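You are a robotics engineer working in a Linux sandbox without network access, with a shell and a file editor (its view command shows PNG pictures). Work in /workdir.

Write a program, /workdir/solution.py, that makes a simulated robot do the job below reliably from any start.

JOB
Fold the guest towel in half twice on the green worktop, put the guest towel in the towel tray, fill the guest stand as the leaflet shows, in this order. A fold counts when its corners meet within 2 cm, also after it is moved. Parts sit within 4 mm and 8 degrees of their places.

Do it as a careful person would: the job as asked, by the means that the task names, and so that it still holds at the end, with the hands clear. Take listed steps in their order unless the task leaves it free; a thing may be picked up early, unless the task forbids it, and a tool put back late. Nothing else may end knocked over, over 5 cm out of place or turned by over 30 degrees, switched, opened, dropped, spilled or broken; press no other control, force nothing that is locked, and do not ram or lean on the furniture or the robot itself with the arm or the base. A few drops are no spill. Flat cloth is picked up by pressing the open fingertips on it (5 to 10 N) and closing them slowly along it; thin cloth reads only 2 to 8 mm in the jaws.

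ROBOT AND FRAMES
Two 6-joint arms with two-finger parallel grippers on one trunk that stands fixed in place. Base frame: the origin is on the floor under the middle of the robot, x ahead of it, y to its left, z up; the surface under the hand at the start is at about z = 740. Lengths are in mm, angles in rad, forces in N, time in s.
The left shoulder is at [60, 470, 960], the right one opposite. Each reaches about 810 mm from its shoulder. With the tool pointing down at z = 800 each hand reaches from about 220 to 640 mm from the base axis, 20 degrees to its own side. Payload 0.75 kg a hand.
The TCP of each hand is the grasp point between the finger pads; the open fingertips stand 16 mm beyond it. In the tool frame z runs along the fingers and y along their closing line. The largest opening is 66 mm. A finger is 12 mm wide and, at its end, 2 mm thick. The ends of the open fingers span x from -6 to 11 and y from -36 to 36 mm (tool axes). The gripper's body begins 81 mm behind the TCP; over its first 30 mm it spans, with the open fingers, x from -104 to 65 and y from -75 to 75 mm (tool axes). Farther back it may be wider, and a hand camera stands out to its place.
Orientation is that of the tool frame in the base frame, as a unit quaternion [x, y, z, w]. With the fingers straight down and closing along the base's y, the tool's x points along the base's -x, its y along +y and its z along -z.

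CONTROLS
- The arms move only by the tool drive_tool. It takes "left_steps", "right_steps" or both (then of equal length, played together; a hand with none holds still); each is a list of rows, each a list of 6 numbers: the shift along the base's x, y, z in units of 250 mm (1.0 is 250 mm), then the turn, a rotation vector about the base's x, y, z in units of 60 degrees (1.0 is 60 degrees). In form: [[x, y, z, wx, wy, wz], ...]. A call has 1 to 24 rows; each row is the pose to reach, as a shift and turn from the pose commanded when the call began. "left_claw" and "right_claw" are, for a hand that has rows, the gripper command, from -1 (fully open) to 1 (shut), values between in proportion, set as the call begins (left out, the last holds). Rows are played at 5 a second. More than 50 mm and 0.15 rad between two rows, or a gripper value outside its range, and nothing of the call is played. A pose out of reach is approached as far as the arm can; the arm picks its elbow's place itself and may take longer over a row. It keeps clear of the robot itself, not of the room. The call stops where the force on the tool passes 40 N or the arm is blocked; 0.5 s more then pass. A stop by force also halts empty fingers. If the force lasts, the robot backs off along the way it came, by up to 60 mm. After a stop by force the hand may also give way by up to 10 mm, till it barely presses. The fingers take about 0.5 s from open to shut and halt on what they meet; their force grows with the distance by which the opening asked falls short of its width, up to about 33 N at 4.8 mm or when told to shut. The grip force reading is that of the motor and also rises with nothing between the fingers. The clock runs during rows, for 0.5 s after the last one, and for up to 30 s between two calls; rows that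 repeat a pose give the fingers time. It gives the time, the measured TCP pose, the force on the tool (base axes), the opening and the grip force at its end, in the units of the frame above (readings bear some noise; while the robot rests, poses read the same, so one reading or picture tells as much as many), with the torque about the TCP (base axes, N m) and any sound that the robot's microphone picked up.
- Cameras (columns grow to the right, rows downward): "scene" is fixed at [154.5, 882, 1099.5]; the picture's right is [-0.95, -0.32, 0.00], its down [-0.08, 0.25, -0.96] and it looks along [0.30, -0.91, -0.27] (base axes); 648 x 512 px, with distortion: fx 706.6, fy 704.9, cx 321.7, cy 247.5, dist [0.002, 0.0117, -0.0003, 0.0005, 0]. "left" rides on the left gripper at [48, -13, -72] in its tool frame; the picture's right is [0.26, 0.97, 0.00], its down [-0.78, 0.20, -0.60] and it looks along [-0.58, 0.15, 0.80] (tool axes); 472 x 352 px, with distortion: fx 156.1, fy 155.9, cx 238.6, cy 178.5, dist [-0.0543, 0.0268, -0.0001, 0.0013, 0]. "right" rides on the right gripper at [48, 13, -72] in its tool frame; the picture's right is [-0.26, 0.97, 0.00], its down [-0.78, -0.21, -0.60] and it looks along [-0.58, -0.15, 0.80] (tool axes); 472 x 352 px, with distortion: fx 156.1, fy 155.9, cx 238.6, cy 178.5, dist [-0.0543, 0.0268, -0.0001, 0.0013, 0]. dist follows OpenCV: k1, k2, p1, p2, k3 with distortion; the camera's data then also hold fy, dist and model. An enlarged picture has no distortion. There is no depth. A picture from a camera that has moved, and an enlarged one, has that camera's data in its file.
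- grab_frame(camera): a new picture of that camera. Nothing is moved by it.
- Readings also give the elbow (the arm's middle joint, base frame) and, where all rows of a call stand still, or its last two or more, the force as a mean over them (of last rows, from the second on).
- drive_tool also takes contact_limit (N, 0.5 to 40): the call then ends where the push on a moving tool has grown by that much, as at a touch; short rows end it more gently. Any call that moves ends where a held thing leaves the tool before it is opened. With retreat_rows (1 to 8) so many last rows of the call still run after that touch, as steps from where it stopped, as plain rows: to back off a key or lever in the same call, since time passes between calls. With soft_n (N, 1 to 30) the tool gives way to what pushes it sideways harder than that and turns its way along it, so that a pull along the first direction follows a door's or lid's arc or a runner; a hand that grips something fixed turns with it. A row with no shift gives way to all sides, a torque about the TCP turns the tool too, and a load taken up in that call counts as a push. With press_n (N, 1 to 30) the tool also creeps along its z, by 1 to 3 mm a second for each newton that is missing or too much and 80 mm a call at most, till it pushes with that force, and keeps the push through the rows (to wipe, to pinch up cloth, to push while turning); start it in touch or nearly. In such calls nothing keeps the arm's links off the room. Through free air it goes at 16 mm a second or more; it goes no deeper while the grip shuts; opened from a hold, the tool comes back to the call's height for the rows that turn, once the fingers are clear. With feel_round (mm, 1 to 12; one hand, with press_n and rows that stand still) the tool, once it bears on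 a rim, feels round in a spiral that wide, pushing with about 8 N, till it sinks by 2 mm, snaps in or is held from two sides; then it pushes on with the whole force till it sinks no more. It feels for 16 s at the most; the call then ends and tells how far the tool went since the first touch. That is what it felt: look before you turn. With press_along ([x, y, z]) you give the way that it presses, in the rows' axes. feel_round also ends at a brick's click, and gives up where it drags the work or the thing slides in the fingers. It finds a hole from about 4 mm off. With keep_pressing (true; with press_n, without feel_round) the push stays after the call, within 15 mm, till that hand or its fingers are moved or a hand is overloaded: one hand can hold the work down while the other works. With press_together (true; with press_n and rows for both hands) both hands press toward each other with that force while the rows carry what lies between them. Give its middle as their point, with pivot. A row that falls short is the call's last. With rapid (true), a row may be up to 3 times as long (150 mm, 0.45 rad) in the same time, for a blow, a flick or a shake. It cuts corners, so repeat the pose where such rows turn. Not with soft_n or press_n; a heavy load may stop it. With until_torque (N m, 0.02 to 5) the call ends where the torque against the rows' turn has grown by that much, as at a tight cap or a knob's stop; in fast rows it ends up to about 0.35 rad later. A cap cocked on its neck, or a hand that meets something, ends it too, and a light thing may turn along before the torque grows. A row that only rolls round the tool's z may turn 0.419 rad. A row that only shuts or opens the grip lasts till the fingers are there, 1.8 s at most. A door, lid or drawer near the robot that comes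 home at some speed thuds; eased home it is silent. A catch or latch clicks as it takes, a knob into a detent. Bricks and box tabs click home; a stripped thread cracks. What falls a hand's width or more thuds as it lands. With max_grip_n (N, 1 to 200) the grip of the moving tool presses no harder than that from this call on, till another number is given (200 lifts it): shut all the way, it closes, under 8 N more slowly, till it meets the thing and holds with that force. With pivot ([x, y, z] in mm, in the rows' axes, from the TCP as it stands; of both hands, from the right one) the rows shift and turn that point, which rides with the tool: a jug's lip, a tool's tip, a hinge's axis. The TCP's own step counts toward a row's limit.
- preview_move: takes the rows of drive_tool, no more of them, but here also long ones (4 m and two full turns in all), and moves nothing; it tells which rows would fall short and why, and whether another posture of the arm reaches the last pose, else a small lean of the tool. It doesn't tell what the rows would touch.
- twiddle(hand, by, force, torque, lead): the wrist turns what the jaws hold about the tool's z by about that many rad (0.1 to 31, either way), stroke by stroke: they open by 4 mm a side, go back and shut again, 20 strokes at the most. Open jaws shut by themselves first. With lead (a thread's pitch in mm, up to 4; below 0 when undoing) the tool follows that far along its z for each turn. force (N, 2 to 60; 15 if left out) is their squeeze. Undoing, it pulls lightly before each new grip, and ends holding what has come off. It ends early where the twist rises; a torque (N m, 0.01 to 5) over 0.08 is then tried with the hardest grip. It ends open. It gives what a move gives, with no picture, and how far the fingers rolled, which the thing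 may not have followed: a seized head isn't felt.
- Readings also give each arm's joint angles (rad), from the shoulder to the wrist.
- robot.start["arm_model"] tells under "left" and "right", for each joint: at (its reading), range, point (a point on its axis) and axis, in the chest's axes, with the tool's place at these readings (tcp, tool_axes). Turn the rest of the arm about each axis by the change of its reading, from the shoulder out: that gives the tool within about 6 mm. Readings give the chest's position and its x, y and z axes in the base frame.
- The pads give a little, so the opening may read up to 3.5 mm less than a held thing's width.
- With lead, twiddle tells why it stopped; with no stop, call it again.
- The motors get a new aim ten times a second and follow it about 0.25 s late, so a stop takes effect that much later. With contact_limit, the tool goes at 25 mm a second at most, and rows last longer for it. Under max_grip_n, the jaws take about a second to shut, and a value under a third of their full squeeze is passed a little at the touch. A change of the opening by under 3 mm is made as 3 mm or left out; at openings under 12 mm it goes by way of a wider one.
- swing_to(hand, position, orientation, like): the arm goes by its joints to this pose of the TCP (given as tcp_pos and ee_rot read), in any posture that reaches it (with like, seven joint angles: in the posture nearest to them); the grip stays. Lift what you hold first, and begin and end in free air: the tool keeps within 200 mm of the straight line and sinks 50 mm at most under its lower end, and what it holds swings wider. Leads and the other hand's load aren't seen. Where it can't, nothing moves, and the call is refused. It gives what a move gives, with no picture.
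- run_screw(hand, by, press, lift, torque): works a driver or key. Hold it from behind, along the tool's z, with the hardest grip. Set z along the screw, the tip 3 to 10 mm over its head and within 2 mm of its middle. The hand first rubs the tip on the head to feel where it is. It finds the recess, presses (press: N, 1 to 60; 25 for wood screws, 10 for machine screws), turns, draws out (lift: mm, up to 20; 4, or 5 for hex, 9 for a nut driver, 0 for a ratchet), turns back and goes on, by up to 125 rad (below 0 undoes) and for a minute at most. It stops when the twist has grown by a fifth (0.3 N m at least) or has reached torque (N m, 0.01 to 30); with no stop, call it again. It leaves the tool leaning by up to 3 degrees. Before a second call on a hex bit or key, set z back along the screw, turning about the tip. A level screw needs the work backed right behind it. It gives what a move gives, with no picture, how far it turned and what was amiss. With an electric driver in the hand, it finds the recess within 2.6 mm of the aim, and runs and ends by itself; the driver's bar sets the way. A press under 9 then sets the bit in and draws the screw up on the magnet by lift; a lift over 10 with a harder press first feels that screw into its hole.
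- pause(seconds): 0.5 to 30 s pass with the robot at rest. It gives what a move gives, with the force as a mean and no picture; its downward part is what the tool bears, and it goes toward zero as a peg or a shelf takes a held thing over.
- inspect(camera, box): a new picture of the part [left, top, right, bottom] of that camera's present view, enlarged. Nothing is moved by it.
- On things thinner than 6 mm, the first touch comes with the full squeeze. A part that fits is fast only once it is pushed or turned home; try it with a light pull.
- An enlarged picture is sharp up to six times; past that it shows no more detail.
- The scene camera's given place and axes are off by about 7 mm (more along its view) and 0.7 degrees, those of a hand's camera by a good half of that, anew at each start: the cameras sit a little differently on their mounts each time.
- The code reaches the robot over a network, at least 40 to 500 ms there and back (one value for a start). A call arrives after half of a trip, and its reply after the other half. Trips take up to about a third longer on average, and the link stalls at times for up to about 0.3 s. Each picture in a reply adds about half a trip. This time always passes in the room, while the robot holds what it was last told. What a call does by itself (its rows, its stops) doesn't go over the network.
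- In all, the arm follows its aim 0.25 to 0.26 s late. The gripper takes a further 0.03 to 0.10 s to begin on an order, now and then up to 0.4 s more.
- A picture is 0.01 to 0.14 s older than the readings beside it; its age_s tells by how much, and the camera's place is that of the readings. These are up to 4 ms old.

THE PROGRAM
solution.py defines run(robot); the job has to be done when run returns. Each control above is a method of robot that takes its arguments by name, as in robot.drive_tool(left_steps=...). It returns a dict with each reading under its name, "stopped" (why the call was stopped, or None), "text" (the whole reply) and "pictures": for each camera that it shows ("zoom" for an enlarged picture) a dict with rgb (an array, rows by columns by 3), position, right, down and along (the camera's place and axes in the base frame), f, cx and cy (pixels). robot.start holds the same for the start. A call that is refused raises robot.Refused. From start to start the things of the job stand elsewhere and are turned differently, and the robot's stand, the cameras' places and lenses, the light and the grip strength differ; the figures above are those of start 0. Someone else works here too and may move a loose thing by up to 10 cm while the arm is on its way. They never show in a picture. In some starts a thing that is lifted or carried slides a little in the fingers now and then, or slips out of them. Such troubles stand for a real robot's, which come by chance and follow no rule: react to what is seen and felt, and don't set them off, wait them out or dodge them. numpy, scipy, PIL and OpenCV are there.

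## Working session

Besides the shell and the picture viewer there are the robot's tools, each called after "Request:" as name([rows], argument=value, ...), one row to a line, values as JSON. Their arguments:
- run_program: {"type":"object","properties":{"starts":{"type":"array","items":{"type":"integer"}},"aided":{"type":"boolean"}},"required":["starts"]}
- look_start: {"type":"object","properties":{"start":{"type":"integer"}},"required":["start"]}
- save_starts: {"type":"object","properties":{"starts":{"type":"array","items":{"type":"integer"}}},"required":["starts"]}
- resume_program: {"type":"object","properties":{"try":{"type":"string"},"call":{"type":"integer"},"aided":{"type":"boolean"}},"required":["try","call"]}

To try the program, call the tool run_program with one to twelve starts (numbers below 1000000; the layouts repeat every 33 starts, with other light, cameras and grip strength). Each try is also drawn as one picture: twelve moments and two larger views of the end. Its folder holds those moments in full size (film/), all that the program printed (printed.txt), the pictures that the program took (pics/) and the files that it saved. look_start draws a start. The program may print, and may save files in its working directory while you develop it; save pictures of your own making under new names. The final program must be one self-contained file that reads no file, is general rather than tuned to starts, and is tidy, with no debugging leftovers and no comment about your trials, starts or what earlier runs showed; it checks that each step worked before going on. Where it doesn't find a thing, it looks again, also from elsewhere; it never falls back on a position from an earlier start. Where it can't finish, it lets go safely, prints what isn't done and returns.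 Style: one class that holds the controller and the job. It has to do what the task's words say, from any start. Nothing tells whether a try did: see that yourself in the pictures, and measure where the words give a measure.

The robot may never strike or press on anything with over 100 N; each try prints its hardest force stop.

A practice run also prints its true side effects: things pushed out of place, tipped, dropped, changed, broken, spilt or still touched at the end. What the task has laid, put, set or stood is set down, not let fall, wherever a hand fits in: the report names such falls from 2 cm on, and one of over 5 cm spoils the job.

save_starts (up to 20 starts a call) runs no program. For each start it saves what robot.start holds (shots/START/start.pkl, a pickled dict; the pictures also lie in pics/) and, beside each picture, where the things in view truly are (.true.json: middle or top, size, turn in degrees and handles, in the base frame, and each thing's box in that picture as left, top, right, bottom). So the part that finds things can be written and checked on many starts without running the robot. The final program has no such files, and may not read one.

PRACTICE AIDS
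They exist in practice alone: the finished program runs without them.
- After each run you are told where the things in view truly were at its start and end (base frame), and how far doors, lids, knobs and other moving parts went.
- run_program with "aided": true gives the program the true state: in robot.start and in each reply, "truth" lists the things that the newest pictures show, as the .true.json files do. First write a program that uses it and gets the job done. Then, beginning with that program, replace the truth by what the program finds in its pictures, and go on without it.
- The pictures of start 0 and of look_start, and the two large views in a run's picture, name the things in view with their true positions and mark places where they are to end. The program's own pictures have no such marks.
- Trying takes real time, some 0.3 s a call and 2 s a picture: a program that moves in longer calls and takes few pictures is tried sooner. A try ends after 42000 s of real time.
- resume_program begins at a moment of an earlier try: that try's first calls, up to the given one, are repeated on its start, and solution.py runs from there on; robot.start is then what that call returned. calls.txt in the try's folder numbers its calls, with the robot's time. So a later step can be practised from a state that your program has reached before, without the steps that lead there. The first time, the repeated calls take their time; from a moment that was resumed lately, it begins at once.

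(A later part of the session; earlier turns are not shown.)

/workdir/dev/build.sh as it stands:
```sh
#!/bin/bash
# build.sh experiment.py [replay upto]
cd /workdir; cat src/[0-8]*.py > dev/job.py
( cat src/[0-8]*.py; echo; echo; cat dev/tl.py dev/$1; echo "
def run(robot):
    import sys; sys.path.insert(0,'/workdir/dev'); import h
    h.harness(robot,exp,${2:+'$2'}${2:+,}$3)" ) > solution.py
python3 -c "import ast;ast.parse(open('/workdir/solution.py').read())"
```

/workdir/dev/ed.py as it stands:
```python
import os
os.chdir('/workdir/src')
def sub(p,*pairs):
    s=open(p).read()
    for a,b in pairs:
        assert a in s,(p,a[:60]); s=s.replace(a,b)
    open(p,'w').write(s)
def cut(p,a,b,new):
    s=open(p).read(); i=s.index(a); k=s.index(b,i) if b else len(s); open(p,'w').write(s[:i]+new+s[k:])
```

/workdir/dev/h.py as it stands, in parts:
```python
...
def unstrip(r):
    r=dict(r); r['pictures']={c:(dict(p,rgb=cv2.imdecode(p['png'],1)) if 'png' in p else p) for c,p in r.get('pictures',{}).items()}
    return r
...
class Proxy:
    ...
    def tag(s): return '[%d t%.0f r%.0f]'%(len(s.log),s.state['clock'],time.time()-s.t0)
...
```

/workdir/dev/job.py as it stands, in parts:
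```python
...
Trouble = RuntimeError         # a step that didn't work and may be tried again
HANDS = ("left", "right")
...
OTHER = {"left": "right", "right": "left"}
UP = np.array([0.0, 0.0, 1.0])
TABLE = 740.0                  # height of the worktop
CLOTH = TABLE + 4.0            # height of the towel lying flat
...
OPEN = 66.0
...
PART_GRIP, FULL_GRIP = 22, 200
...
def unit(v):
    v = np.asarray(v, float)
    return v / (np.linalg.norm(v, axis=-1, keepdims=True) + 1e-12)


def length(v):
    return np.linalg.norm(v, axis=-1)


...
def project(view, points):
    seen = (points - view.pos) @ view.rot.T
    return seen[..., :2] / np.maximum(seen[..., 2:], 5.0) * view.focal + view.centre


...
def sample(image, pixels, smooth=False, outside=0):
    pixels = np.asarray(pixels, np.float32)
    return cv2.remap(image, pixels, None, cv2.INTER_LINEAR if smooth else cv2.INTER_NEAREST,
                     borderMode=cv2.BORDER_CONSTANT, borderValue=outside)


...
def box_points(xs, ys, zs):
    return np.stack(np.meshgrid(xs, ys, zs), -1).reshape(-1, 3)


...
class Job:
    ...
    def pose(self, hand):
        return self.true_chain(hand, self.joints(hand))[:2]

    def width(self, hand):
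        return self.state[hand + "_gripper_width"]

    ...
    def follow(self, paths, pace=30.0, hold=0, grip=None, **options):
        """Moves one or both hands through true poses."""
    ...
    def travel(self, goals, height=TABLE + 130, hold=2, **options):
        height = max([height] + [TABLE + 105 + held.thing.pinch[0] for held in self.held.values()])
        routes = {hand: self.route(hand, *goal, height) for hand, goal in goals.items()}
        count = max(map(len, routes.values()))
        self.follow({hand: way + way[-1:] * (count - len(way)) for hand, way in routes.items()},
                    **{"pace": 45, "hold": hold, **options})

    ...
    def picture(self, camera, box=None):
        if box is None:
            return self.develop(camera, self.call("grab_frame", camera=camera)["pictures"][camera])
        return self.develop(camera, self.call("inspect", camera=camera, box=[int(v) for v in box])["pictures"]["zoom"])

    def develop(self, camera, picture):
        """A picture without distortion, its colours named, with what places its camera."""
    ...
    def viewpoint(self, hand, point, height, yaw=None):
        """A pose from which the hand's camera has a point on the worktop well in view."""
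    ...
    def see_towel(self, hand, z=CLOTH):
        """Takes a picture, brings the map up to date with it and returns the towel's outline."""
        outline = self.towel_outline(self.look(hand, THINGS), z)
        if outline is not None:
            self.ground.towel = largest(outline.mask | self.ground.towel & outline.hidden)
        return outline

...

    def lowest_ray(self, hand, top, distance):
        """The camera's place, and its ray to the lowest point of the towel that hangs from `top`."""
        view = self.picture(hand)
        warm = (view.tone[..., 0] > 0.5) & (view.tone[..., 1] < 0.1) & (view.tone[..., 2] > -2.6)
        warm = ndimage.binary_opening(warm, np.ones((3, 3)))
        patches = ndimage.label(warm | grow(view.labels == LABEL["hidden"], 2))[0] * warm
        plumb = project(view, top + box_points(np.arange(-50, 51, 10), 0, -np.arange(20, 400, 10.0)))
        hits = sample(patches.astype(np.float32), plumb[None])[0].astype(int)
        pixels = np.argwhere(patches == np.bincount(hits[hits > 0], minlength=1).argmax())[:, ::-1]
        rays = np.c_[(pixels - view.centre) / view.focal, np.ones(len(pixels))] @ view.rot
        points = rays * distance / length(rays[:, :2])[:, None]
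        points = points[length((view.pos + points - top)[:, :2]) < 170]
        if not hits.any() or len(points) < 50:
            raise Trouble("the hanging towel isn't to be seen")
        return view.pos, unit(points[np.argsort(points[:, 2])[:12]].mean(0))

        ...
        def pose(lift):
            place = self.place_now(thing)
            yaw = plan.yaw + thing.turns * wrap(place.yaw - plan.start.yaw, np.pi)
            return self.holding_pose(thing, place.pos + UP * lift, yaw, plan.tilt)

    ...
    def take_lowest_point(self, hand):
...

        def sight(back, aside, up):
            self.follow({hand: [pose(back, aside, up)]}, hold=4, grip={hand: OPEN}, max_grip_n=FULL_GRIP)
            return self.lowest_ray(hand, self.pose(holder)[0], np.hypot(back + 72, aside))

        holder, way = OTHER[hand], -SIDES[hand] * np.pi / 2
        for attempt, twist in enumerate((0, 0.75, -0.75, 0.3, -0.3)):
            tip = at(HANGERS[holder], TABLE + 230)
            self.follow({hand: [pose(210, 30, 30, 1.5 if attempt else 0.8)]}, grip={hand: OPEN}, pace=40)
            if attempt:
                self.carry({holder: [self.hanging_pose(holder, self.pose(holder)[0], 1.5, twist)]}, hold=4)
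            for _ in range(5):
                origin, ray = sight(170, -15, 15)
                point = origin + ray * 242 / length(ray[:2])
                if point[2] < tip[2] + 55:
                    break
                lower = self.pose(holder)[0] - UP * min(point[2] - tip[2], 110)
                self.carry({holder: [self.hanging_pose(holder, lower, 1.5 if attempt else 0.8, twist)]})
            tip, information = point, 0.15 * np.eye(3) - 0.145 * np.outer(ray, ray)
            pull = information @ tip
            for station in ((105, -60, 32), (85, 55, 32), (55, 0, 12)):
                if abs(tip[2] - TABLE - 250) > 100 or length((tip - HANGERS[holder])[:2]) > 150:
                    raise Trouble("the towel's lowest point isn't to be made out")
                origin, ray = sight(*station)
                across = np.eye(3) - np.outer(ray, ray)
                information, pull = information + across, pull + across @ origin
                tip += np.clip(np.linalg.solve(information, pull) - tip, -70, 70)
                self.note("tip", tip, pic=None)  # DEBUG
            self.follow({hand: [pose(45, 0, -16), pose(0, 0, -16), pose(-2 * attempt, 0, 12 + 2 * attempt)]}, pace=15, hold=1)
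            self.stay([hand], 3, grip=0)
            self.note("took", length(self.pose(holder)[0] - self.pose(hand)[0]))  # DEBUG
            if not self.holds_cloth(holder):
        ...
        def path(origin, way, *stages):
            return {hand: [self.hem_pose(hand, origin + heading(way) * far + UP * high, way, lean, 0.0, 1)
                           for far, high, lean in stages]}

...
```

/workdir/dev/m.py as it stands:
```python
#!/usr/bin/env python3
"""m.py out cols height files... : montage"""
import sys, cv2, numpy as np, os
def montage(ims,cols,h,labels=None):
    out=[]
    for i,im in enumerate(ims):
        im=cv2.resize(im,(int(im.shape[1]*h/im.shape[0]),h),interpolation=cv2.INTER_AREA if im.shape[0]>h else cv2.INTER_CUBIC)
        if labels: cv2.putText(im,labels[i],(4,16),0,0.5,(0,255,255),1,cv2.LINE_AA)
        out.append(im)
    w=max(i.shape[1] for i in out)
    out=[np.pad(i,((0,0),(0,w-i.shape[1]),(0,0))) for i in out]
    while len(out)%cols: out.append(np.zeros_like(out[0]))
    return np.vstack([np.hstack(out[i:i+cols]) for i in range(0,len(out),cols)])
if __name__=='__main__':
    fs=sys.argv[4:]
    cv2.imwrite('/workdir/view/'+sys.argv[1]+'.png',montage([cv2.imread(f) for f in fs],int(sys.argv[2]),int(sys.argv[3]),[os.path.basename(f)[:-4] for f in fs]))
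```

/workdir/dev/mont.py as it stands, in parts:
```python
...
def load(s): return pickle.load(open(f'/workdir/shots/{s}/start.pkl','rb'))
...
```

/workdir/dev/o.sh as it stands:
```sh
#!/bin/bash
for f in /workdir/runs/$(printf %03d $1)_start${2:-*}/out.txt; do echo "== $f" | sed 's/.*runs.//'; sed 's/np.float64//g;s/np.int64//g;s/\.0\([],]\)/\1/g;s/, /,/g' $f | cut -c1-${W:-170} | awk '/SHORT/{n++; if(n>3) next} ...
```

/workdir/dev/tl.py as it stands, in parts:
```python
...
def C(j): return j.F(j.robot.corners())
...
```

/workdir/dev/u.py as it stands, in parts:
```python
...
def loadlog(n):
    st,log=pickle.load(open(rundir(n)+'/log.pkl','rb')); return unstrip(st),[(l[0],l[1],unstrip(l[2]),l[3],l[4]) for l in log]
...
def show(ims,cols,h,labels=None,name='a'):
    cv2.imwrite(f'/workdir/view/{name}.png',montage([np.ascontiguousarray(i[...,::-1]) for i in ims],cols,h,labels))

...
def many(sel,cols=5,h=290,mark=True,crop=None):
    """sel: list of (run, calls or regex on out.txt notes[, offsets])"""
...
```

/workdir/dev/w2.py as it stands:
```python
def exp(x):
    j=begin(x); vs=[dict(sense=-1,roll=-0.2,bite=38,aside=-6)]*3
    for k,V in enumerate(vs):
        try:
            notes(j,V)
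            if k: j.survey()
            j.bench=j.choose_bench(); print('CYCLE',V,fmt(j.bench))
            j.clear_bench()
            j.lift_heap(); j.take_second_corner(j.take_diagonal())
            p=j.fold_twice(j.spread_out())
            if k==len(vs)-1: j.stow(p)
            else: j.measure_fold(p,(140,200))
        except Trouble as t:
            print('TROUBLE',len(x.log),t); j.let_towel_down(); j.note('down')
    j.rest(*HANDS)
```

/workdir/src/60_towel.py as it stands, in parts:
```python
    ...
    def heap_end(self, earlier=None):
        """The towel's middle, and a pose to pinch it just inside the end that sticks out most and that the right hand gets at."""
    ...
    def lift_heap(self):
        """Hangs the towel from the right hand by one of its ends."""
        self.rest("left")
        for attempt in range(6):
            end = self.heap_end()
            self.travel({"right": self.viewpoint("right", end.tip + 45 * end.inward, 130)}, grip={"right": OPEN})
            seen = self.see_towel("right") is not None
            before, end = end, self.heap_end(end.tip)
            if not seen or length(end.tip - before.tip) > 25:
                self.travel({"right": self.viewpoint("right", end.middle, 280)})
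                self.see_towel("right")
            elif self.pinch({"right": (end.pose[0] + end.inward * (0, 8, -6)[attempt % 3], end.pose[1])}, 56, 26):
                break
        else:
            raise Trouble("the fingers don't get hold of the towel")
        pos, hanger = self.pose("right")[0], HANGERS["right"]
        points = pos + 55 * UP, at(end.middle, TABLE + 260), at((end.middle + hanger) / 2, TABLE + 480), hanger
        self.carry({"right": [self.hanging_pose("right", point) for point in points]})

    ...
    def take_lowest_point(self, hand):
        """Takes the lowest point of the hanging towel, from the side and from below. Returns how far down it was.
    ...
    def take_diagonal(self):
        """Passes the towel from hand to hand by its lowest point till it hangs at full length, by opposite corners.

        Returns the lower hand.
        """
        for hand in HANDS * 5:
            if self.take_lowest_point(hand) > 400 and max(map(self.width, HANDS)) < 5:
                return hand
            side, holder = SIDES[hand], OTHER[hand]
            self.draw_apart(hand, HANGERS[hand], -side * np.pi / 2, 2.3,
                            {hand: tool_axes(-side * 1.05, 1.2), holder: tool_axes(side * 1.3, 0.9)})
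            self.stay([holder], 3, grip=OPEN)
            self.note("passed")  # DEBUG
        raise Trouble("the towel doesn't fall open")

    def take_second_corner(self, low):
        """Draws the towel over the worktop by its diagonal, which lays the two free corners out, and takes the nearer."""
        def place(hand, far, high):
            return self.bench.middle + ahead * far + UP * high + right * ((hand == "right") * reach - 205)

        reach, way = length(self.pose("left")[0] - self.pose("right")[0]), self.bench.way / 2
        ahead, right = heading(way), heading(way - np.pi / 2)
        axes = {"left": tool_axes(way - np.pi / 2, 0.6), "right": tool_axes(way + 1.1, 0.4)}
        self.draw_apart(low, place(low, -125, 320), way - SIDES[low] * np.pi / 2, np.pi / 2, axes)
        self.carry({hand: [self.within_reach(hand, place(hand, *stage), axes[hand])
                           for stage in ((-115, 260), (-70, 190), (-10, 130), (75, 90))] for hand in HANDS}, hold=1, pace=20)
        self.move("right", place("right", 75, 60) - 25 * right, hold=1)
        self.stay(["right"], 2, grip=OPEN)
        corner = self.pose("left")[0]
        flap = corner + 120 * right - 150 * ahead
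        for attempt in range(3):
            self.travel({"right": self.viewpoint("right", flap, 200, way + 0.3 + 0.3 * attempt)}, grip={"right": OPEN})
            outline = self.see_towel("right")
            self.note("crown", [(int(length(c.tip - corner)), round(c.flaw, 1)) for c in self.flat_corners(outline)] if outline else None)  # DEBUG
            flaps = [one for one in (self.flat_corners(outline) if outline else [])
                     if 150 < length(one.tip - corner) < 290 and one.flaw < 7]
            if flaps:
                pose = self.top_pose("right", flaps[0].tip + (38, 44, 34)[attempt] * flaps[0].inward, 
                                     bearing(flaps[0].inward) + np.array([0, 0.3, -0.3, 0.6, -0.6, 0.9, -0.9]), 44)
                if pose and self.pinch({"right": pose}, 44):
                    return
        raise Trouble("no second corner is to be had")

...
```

```bash
cd /workdir/dev; for s in 11 9; do W=110 N=999 ./o.sh 34 $s | grep -E ' (tip|took|passed) |TROUB' | sed 's/ C\[.*//' | head -26; done; python3 -c "
from u import *
for r,a,b in (('34_11',189,205),('34_9',180,190)):
    st,log=loadlog(r); print([(i+1,l[0][:4]) for i,l in enumerate(log) if a<=i+1<=b and l[0]!='drive_tool'])"
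```

```text
176 t261 tip [-3,6.4,5.4] 389
178 t263 tip [-1.2,-1.1,4.8] 389
180 t265 tip [-0.09,-0.83,4.3] 390
185 t269 took 381 l1.9{0:[12,-1,0]} r7.4{2:[-20,-18,36]}
189 t278 passed 
194 t284 tip [17,47,5.6] 425
196 t287 tip [-42,1.6,-23] 444
198 t289 tip [0.37,-7.1,-26] 454
203 t293 took 455 l2.2{0:[10,-0,-2]} r0{2:[-18,-1,8]}
209 t303 tip [-0.25,-6.1,16] 410
211 t305 tip [-9.6,-36,-1.8] 427
213 t307 tip [-24,-72,-12] 438
218 t312 took 441 l2.2{0:[9,-1,-5]} r0{2:[-3,-25,70]}
224 t322 tip [8.2,20,2.7] 426
226 t325 tip [1.2,-6.9,-11] 440
228 t327 tip [-15,-36,-22] 451
233 t331 took 450 l1.9{0:[9,0,-7]} r0{2:[-9,-15,32]}
239 t341 tip [-2.3,13,12] 418
241 t343 tip [-7.3,-12,-4.6] 436
243 t345 tip [-23,-46,-15] 446
248 t350 took 443 l1.9{0:[7,-1,-8]} r0{2:[-1,-24,40]}
254 t359 tip [10,25,3.1] 428
256 t361 tip [3.6,0.67,-15] 446
258 t363 tip [-12,-33,-26] 456
263 t368 took 450 l1.9{0:[7,-0,-8]} r0{2:[-9,-10,25]}
TROUBLE 263 the fingers miss the hanging towel
95 t136 tip [-2.3,24,5.3] 414
97 t139 tip [3.1,15,13] 406
99 t141 tip [4.1,18,13] 406
104 t145 took 398 l2.4{0:[19,-2,24]} r6.6{2:[-1,-44,38]}
108 t153 passed 
113 t160 tip [-3.3,-2.5,-24] 453
115 t162 tip [8.4,-47,-39] 465
117 t164 tip [-13,-62,-48] 475
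122 t168 took 489 l2.4{0:[16,-1,22]} r0{}
128 t178 tip [-89,-4.2,-80] 501
TROUBLE 128 the towel's lowest point isn't to be made out
169 t247 tip [-0.17,3.4,15] 352
171 t250 tip [2.2,-3.7,8.7] 358
173 t252 tip [2.8,-6.8,6.6] 360
178 t256 took 367 l2.4{0:[15,-3,-9]} r7.0{2:[50,-1,7]}
182 t264 passed 
187 t271 tip [-199,3.8,-7.4] 421
189 t274 tip [-191,-65,-17] 434
TROUBLE 189 the towel's lowest point isn't to be made out
230 t342 tip [-24,25,12] 350
232 t345 tip [-14,-2.4,19] 343
234 t347 tip [-10,3.3,13] 349
239 t351 took 345 l2.4{2:[23,-2,15]} r7.7{0:[43,7,2]}
243 t359 passed 
248 t365 tip [-13,7.9,-15] 435
250 t368 tip [-13,-49,-28] 448
[(189, 'insp'), (192, 'grab'), (194, 'grab'), (196, 'grab'), (198, 'grab'), (201, 'insp'), (202, 'grab'), (203, 'grab')]
[(182, 'insp'), (185, 'grab'), (187, 'grab'), (189, 'grab')]
```

```bash
cd /workdir/dev; python3 -c "
from u import *
many([('34_11',[192,194,196,198,201]),('34_9',[185,187,189])],4,330)"
```

```text
(no output)
```

View /workdir/view/a.png

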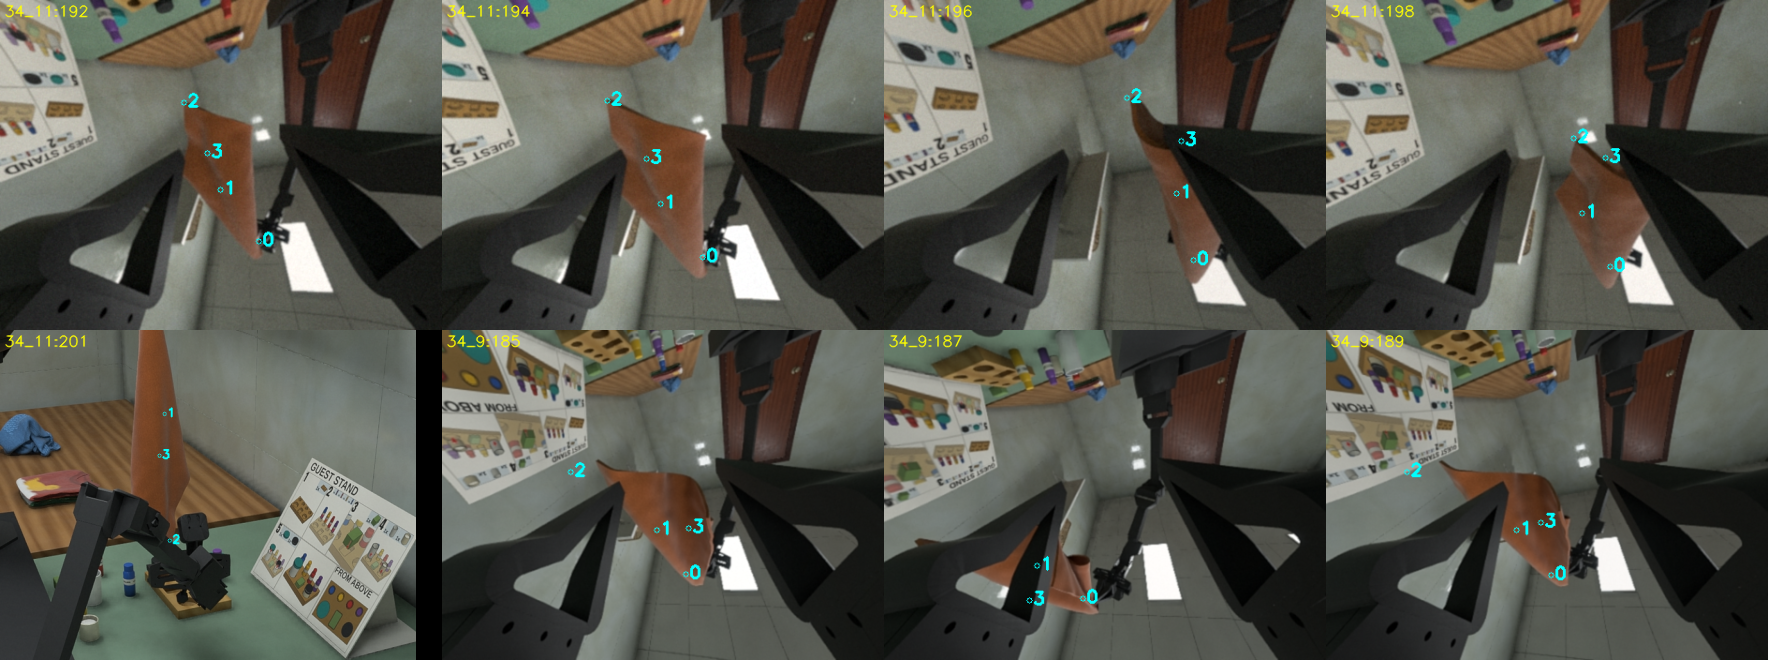

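```bash
cd /workdir/dev; cat > lt0.py <<'EOF'
# collect hanging-towel pictures
from u import *
from job import *
import glob,os
out=[]
for d in sorted(glob.glob('/workdir/runs/03[1-9]_start*')):
    st,log=pickle.load(open(d+'/log.pkl','rb')); st=unstrip(st)
    j=Job(Bag(start=st)); [j.develop(c,p) for c,p in st['pictures'].items()]
    for i,l in enumerate(log):
        if l[0]=='grab_frame' and l[1]['camera'] in HANDS:
            h=l[1]['camera']; j.state=l[4]; p,r=j.pose(h)
            T=[t for t in l[2].get('truth',[]) if t['name']=='guest towel']
            if abs(r[2,2])<0.2 and j.width(h)>60 and T and j.pose(OTHER[h])[0][2]>1100:
                pic=unstrip(l[2])['pictures'][h]
                out.append(Bag(tag='%d_%s:%d'%(int(os.path.basename(d)[:3]),d.split('start')[1],i+1),h=h,pic=pic,state=l[4],green=j.green,C=np.array(T[0]['own_corners']),st={k:v for k,v in st.items() if k not in('pictures','truth')}))
pickle.dump(out,open('hang.pkl','wb')); print(len(out))
EOF
python3 lt0.py; cat > lt1.py <<'EOF'
from u import *
from job import *
D=pickle.load(open('hang.pkl','rb')); ims=[];lab=[]
seen=set()
for q in D:
    k=(q.tag.split('_')[1].split(':')[0],q.h)
    if q.h!='right' or k in seen: continue
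    seen.add(k)
    j=Job(Bag(start=q.st)); j.state=q.state; j.green=q.green; v=j.develop(q.h,q.pic)
    warm=(v.tone[...,0]>0.5)&(v.tone[...,1]<0.1)&(v.tone[...,2]>-2.6); P,n=ndimage.label(ndimage.binary_erosion(warm,np.ones((5,5))))
    for a in range(1,n+1):
        if (P==a).sum()>500: t=v.tone[P==a]; print(q.tag,np.argwhere(P==a).mean(0).round(),len(t),np.percentile(t,[2,50,98],axis=0).T.round(2).tolist())
    ims.append(q.pic['rgb']);lab.append(q.tag)
show(ims,4,300,lab)
EOF
python3 lt1.py
```

```text
398
33_11:247 [ 64. 375.] 4012 [[0.55, 0.72, 0.81], [-0.34, -0.19, 0.02], [-1.16, -0.78, -0.42]]
33_11:247 [ 70. 313.] 967 [[0.53, 0.65, 0.78], [-0.25, -0.08, 0.02], [-1.1, -0.76, -0.43]]
33_11:247 [199. 247.] 6354 [[0.53, 0.64, 0.73], [-0.49, -0.23, -0.06], [-0.59, -0.25, 0.01]]
33_16:260 [ 65. 371.] 3014 [[0.54, 0.68, 0.77], [-0.31, -0.17, -0.01], [-1.4, -1.01, -0.72]]
33_16:260 [ 68. 311.] 795 [[0.52, 0.61, 0.71], [-0.19, -0.06, 0.0], [-1.33, -0.96, -0.73]]
33_16:260 [202. 248.] 5679 [[0.55, 0.65, 0.98], [-0.89, -0.27, -0.1], [-1.88, -0.3, -0.02]]
33_20:174 [ 69. 363.] 2021 [[0.54, 0.67, 0.76], [-0.25, -0.13, 0.01], [-1.2, -0.82, -0.55]]
33_20:174 [ 69. 305.] 1480 [[0.53, 0.64, 0.75], [-0.24, -0.08, 0.02], [-1.16, -0.86, -0.56]]
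33_20:174 [193. 257.] 3994 [[0.53, 0.63, 0.91], [-0.87, -0.24, -0.07], [-1.92, -0.39, -0.1]]
33_22:141 [ 62. 298.] 3292 [[0.54, 0.71, 0.85], [-0.36, -0.16, 0.02], [-1.49, -1.07, -0.68]]
33_22:141 [195. 251.] 2584 [[0.53, 0.62, 0.69], [-0.37, -0.21, -0.06], [-0.65, -0.44, -0.11]]
33_27:148 [ 58. 293.] 4332 [[0.54, 0.7, 0.81], [-0.31, -0.16, -0.0], [-0.8, -0.45, -0.11]]
33_27:148 [197. 250.] 1289 [[0.53, 0.61, 0.96], [-0.61, -0.17, -0.05], [-1.98, 0.1, 0.34]]
33_27:148 [235. 290.] 874 [[0.7, 0.76, 0.81], [-0.46, -0.34, -0.2], [-0.67, -0.55, -0.38]]
33_9:146 [ 64. 373.] 2504 [[0.53, 0.66, 0.74], [-0.26, -0.14, -0.0], [-1.15, -0.8, -0.52]]
33_9:146 [ 64. 313.] 804 [[0.52, 0.6, 0.71], [-0.19, -0.07, 0.0], [-1.1, -0.79, -0.54]]
33_9:146 [203. 260.] 4182 [[0.53, 0.64, 0.92], [-0.74, -0.24, -0.08], [-1.56, -0.2, 0.08]]
```

View /workdir/view/a.png

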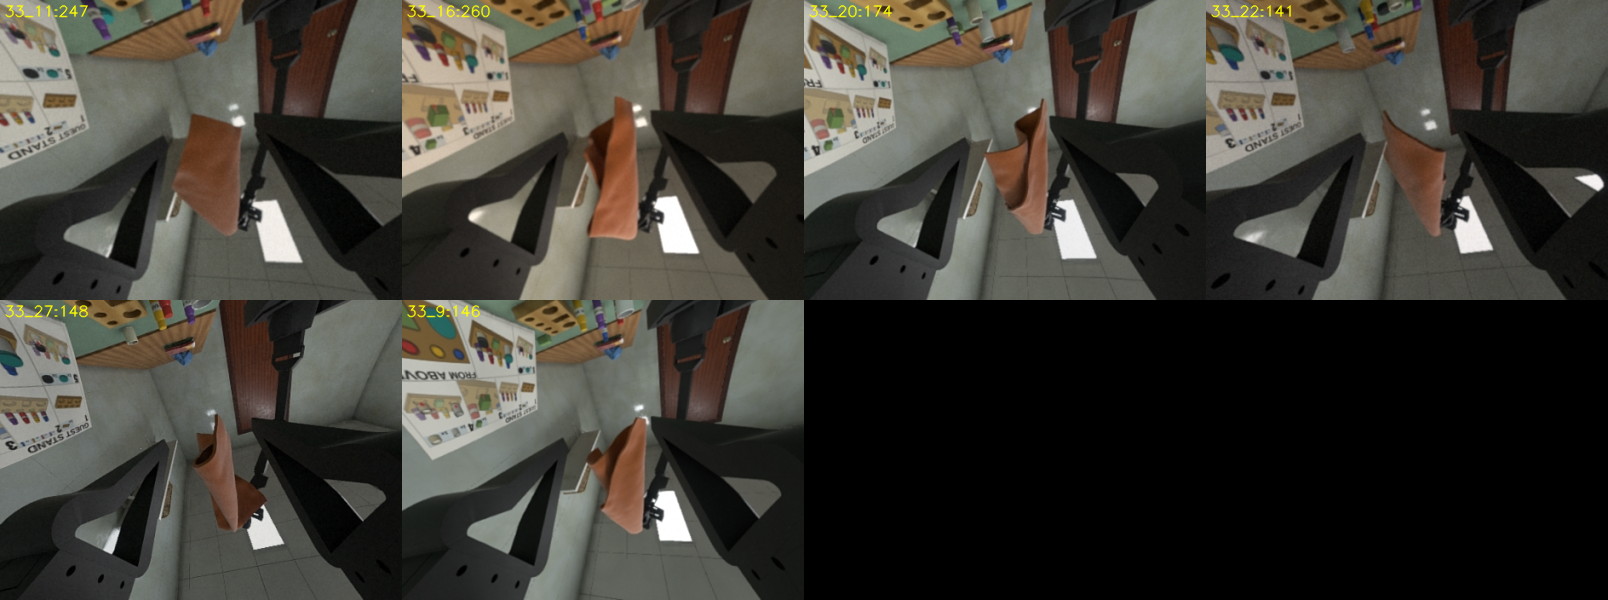

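```bash
cd /workdir/dev; cat > /tmp/e.py <<'EOF'
import sys; sys.path.insert(0,'/workdir/dev')
from ed import *
cut('40_cloth_vision.py','    def lowest_ray',None,'''    def lowest_ray(self, hand, top, drop, within):
        """The camera's place, and its ray to the lowest point of the cloth that hangs under `top`."""
        view = self.picture(hand)
        warm = (view.tone[..., 0] > 0.5) & (view.tone[..., 1] < 0.1) & (view.tone[..., 2] > -2.6)
        patches, _ = ndimage.label(ndimage.binary_opening(warm, np.ones((3, 3))))
        plumb = top + box_points(np.linspace(-0.4, 0.4, 11) * within, (-20, 0, 20), -np.linspace(0, drop, 30))
        hits = sample(patches.astype(np.float32), project(view, plumb)[None])[0].astype(int)
        pixels = np.argwhere(patches == np.bincount(hits[hits > 0], minlength=1).argmax())[:, ::-1]
        rays = np.c_[(pixels - view.centre) / view.focal, np.ones(len(pixels))] @ view.rot
        points = rays * length((top - view.pos)[:2]) / length(rays[:, :2])[:, None]
        points = points[length((view.pos + points - top)[:, :2]) < within]
        if not hits.any() or len(points) < 30:
            raise Trouble("the hanging towel isn't to be seen")
        return view.pos, unit(points[np.argsort(points[:, 2])[:12]].mean(0))
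''')
sub('60_towel.py',
('''        def sight(back, aside, up):
            self.follow({hand: [pose(back, aside, up)]}, hold=4, grip={hand: OPEN}, max_grip_n=FULL_GRIP)
            return self.lowest_ray(hand, self.pose(holder)[0], np.hypot(back + 72, aside))
''','''        def sight(station, *region):
            self.follow({hand: [pose(*station)]}, hold=4, grip={hand: OPEN}, max_grip_n=FULL_GRIP)
            return self.lowest_ray(hand, *region)
'''),
('sight(170, -15, 15)','sight((170, -35, 15), self.pose(holder)[0], 380, 140)'),
('((105, -60, 32), (85, 55, 32), (55, 0, 12))','((100, -85, 32), (80, 0, 32), (55, -5, 10))'),
('sight(*station)','sight(station, tip + 60 * UP, 50, 65)'),
('abs(tip[2] - TABLE - 250) > 100','abs(tip[2] - TABLE - 240) > 100'),
)
EOF
python3 /tmp/e.py; ./build.sh w2.py; cat > lt2.py <<'EOF'
from u import *
from job import *
D=pickle.load(open('hang.pkl','rb')); E=[]; rng=np.random.default_rng(0)
for q in D:
    j=Job(Bag(start=q.st)); j.state=q.state; j.green=q.green; j.picture=lambda h:j.develop(h,q.pic)
    c=q.C[q.C[:,2].argmin()]; o=np.array(q.pic['position']); d=c-o; far=length(d[:2])>200
    az=np.degrees(np.arctan2(d[0],abs(d[1]))); el=np.degrees(np.arctan2(d[2],length(d[:2])))
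    if az<-4 or el>26: continue
    try: o,r=j.lowest_ray(q.h,*((j.pose(OTHER[q.h])[0],380,140) if far else (c+60*UP+rng.normal(0,1,3)*(8,25,8),50,65)))
    except Trouble: print(q.tag,'none',az.round(),el.round()); continue
    e=length(np.cross(r,d)); E.append(e)
    if e>30: print(q.tag,q.h,far,az.round(),el.round(),e.round())
print(len(E),np.percentile(E,[50,90,97]))
EOF
python3 lt2.py | tail -30; W=150 N=999 ./o.sh 34 16 | sed -n '/TROUBLE 159/,/TROUBLE 203/p' | cut -c1-110;  W=150 N=999 ./o.sh 34 22 | sed -n '/TROUBLE 292/,$p' | cut -c1-110
```

```text
34_16:266 right True 13.0 -2.0 32.0
34_20:149 left True 14.0 13.0 33.0
34_20:219 left True -3.0 12.0 30.0
34_20:225 left True 3.0 14.0 30.0
34_20:234 left True 6.0 10.0 36.0
34_20:236 left True 21.0 4.0 30.0
34_20:238 left True 0.0 12.0 36.0
34_20:240 left True 6.0 14.0 37.0
34_20:264 left True 3.0 10.0 32.0
34_20:268 left True -3.0 12.0 32.0
34_20:270 left True 4.0 14.0 34.0
34_20:343 left True 7.0 1.0 32.0
34_20:345 left True 22.0 2.0 30.0
34_20:378 right True 57.0 15.0 130.0
34_20:393 right True 52.0 13.0 141.0
34_22:126 left True 19.0 8.0 42.0
34_22:128 left True 26.0 5.0 35.0
34_22:132 left False 10.0 15.0 32.0
34_9:117 right False 5.0 21.0 31.0
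34_9:128 right True 60.0 15.0 137.0
34_9:164 left True 33.0 20.0 50.0
34_9:185 right True 34.0 10.0 39.0
34_9:187 right True 68.0 15.0 188.0
34_9:189 right True 44.0 5.0 43.0
34_9:228 left True 19.0 14.0 35.0
34_9:230 left True 25.0 3.0 32.0
34_9:261 right True 27.0 10.0 43.0
34_9:263 right True 61.0 14.0 173.0
34_9:265 right True 29.0 15.0 42.0
267 [15.33 41.04 85.78]
TROUBLE 159 the towel's lowest point isn't to be made out
166 t298 down  C[[62,6,39],[70,75,6],[-164,-68,3],[-34,59,4]]
CYCLE {'sense': -1,'roll': -0.2,'bite': 38,'aside': -6} {mid=[428,-36,740] way=0.5 mer=24 roo=34}
TROUBLE 203 the fingers don't get hold of the towel
TROUBLE 292 the towel's lowest point isn't to be made out
298 t447 down  C[[59,-133,3],[77,31,3],[74,-42,3],[77,-61,3]]
CYCLE {'sense': -1,'roll': -0.2,'bite': 38,'aside': -6} {mid=[436,-44,740] way=0.4 mer=16 roo=21}
TROUBLE 335 the fingers don't get hold of the towel
337 t504 down  C[[59,-133,3],[77,31,3],[74,-42,3],[77,-61,3]]
[337 t504 r1343] end
```

```bash
cd /workdir/dev; python3 -c "
from u import *
S=[]
for r,a,b in (('34_16',190,203),('34_22',322,335)):
    st,log=loadlog(r); S.append((r,[i+1 for i,l in enumerate(log) if a<=i+1<=b and l[0]!='drive_tool'][-2:]))
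many(S+[('34_11','crown|edge|dump'),('34_27','crown|pinched',[0]),('34_20',[228,243,258]),('34_20',[245,260])],5,290)"
```

```text
(no output)
```

View /workdir/view/a.png

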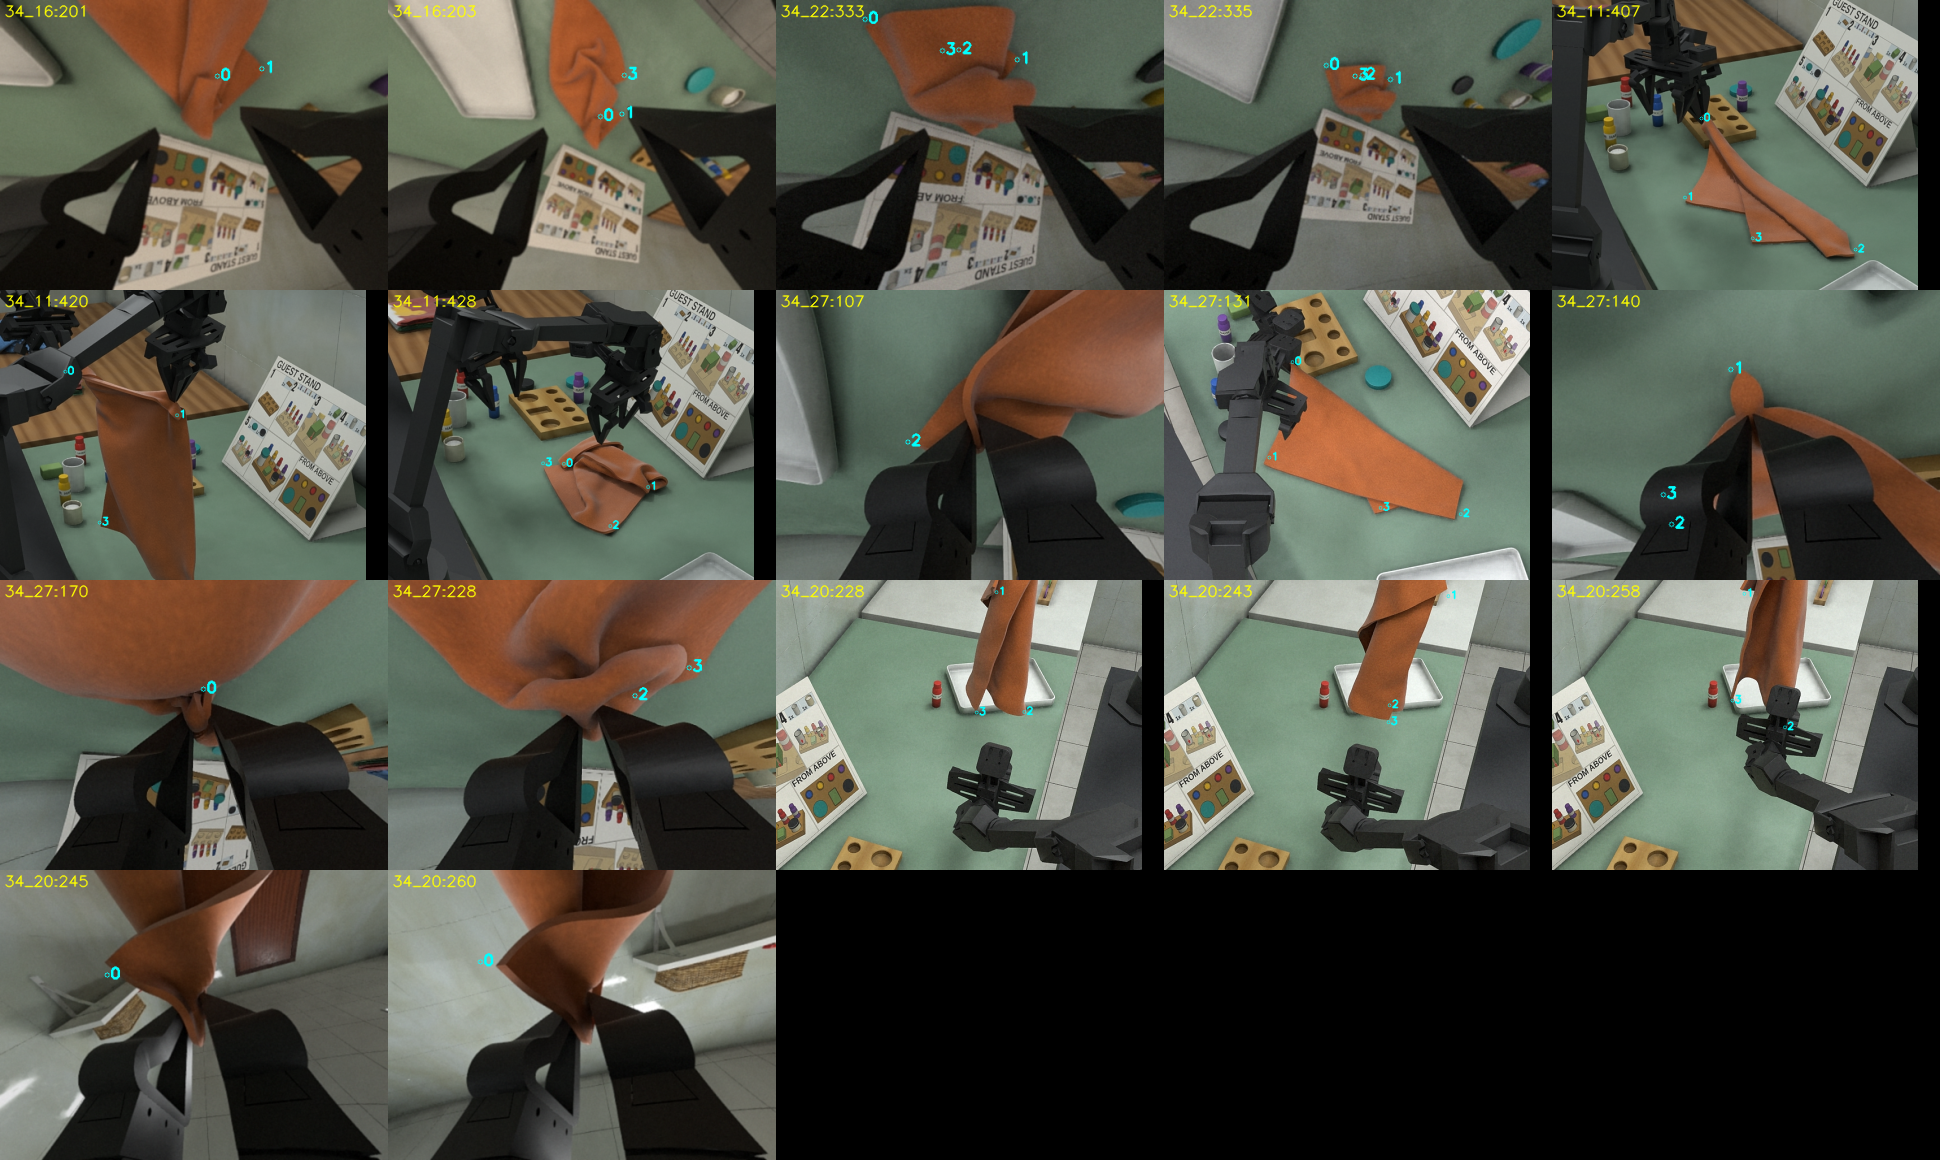

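```bash
cd /workdir/dev; cat > /tmp/e.py <<'EOF'
import sys; sys.path.insert(0,'/workdir/dev')
from ed import *
sub('60_towel.py',
('''            seen = self.see_towel("right") is not None
            before, end = end, self.heap_end(end.tip)
            if not seen or length(end.tip - before.tip) > 25:
                self.travel({"right": self.viewpoint("right", end.middle, 280)})
                self.see_towel("right")
''','''            seen = self.see_towel("right", CLOTH + 4) is not None
            before, end = end, self.heap_end(end.tip)
            if not seen or length(end.tip - before.tip) > 25 + 40 * attempt:
                self.travel({"right": self.viewpoint("right", end.middle, 280)})
                self.see_towel("right", CLOTH + 4)
'''),
('''        Returns the lower hand.
        """
        for hand in HANDS * 5:
            if self.take_lowest_point(hand) > 400 and max(map(self.width, HANDS)) < 5:
                return hand
''','''        Returns the lower hand and the length of cloth between the hands.
        """
        for passes, hand in enumerate(HANDS * 5):
            drop = self.take_lowest_point(hand)
            if drop > 395 and max(map(self.width, HANDS)) < 5:
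                return hand, max(drop, 440 if passes else 0)
'''),
('def take_second_corner(self, low):','def take_second_corner(self, low, reach):'),
('''        reach, way = length(self.pose("left")[0] - self.pose("right")[0]), self.bench.way / 2
''','''        way = self.bench.way / 2
'''),
)
EOF
python3 /tmp/e.py; sed -i 's/j.take_second_corner(j.take_diagonal())/j.take_second_corner(*j.take_diagonal())/' w2.py; ./build.sh w2.py
```

```text
(no output)
```

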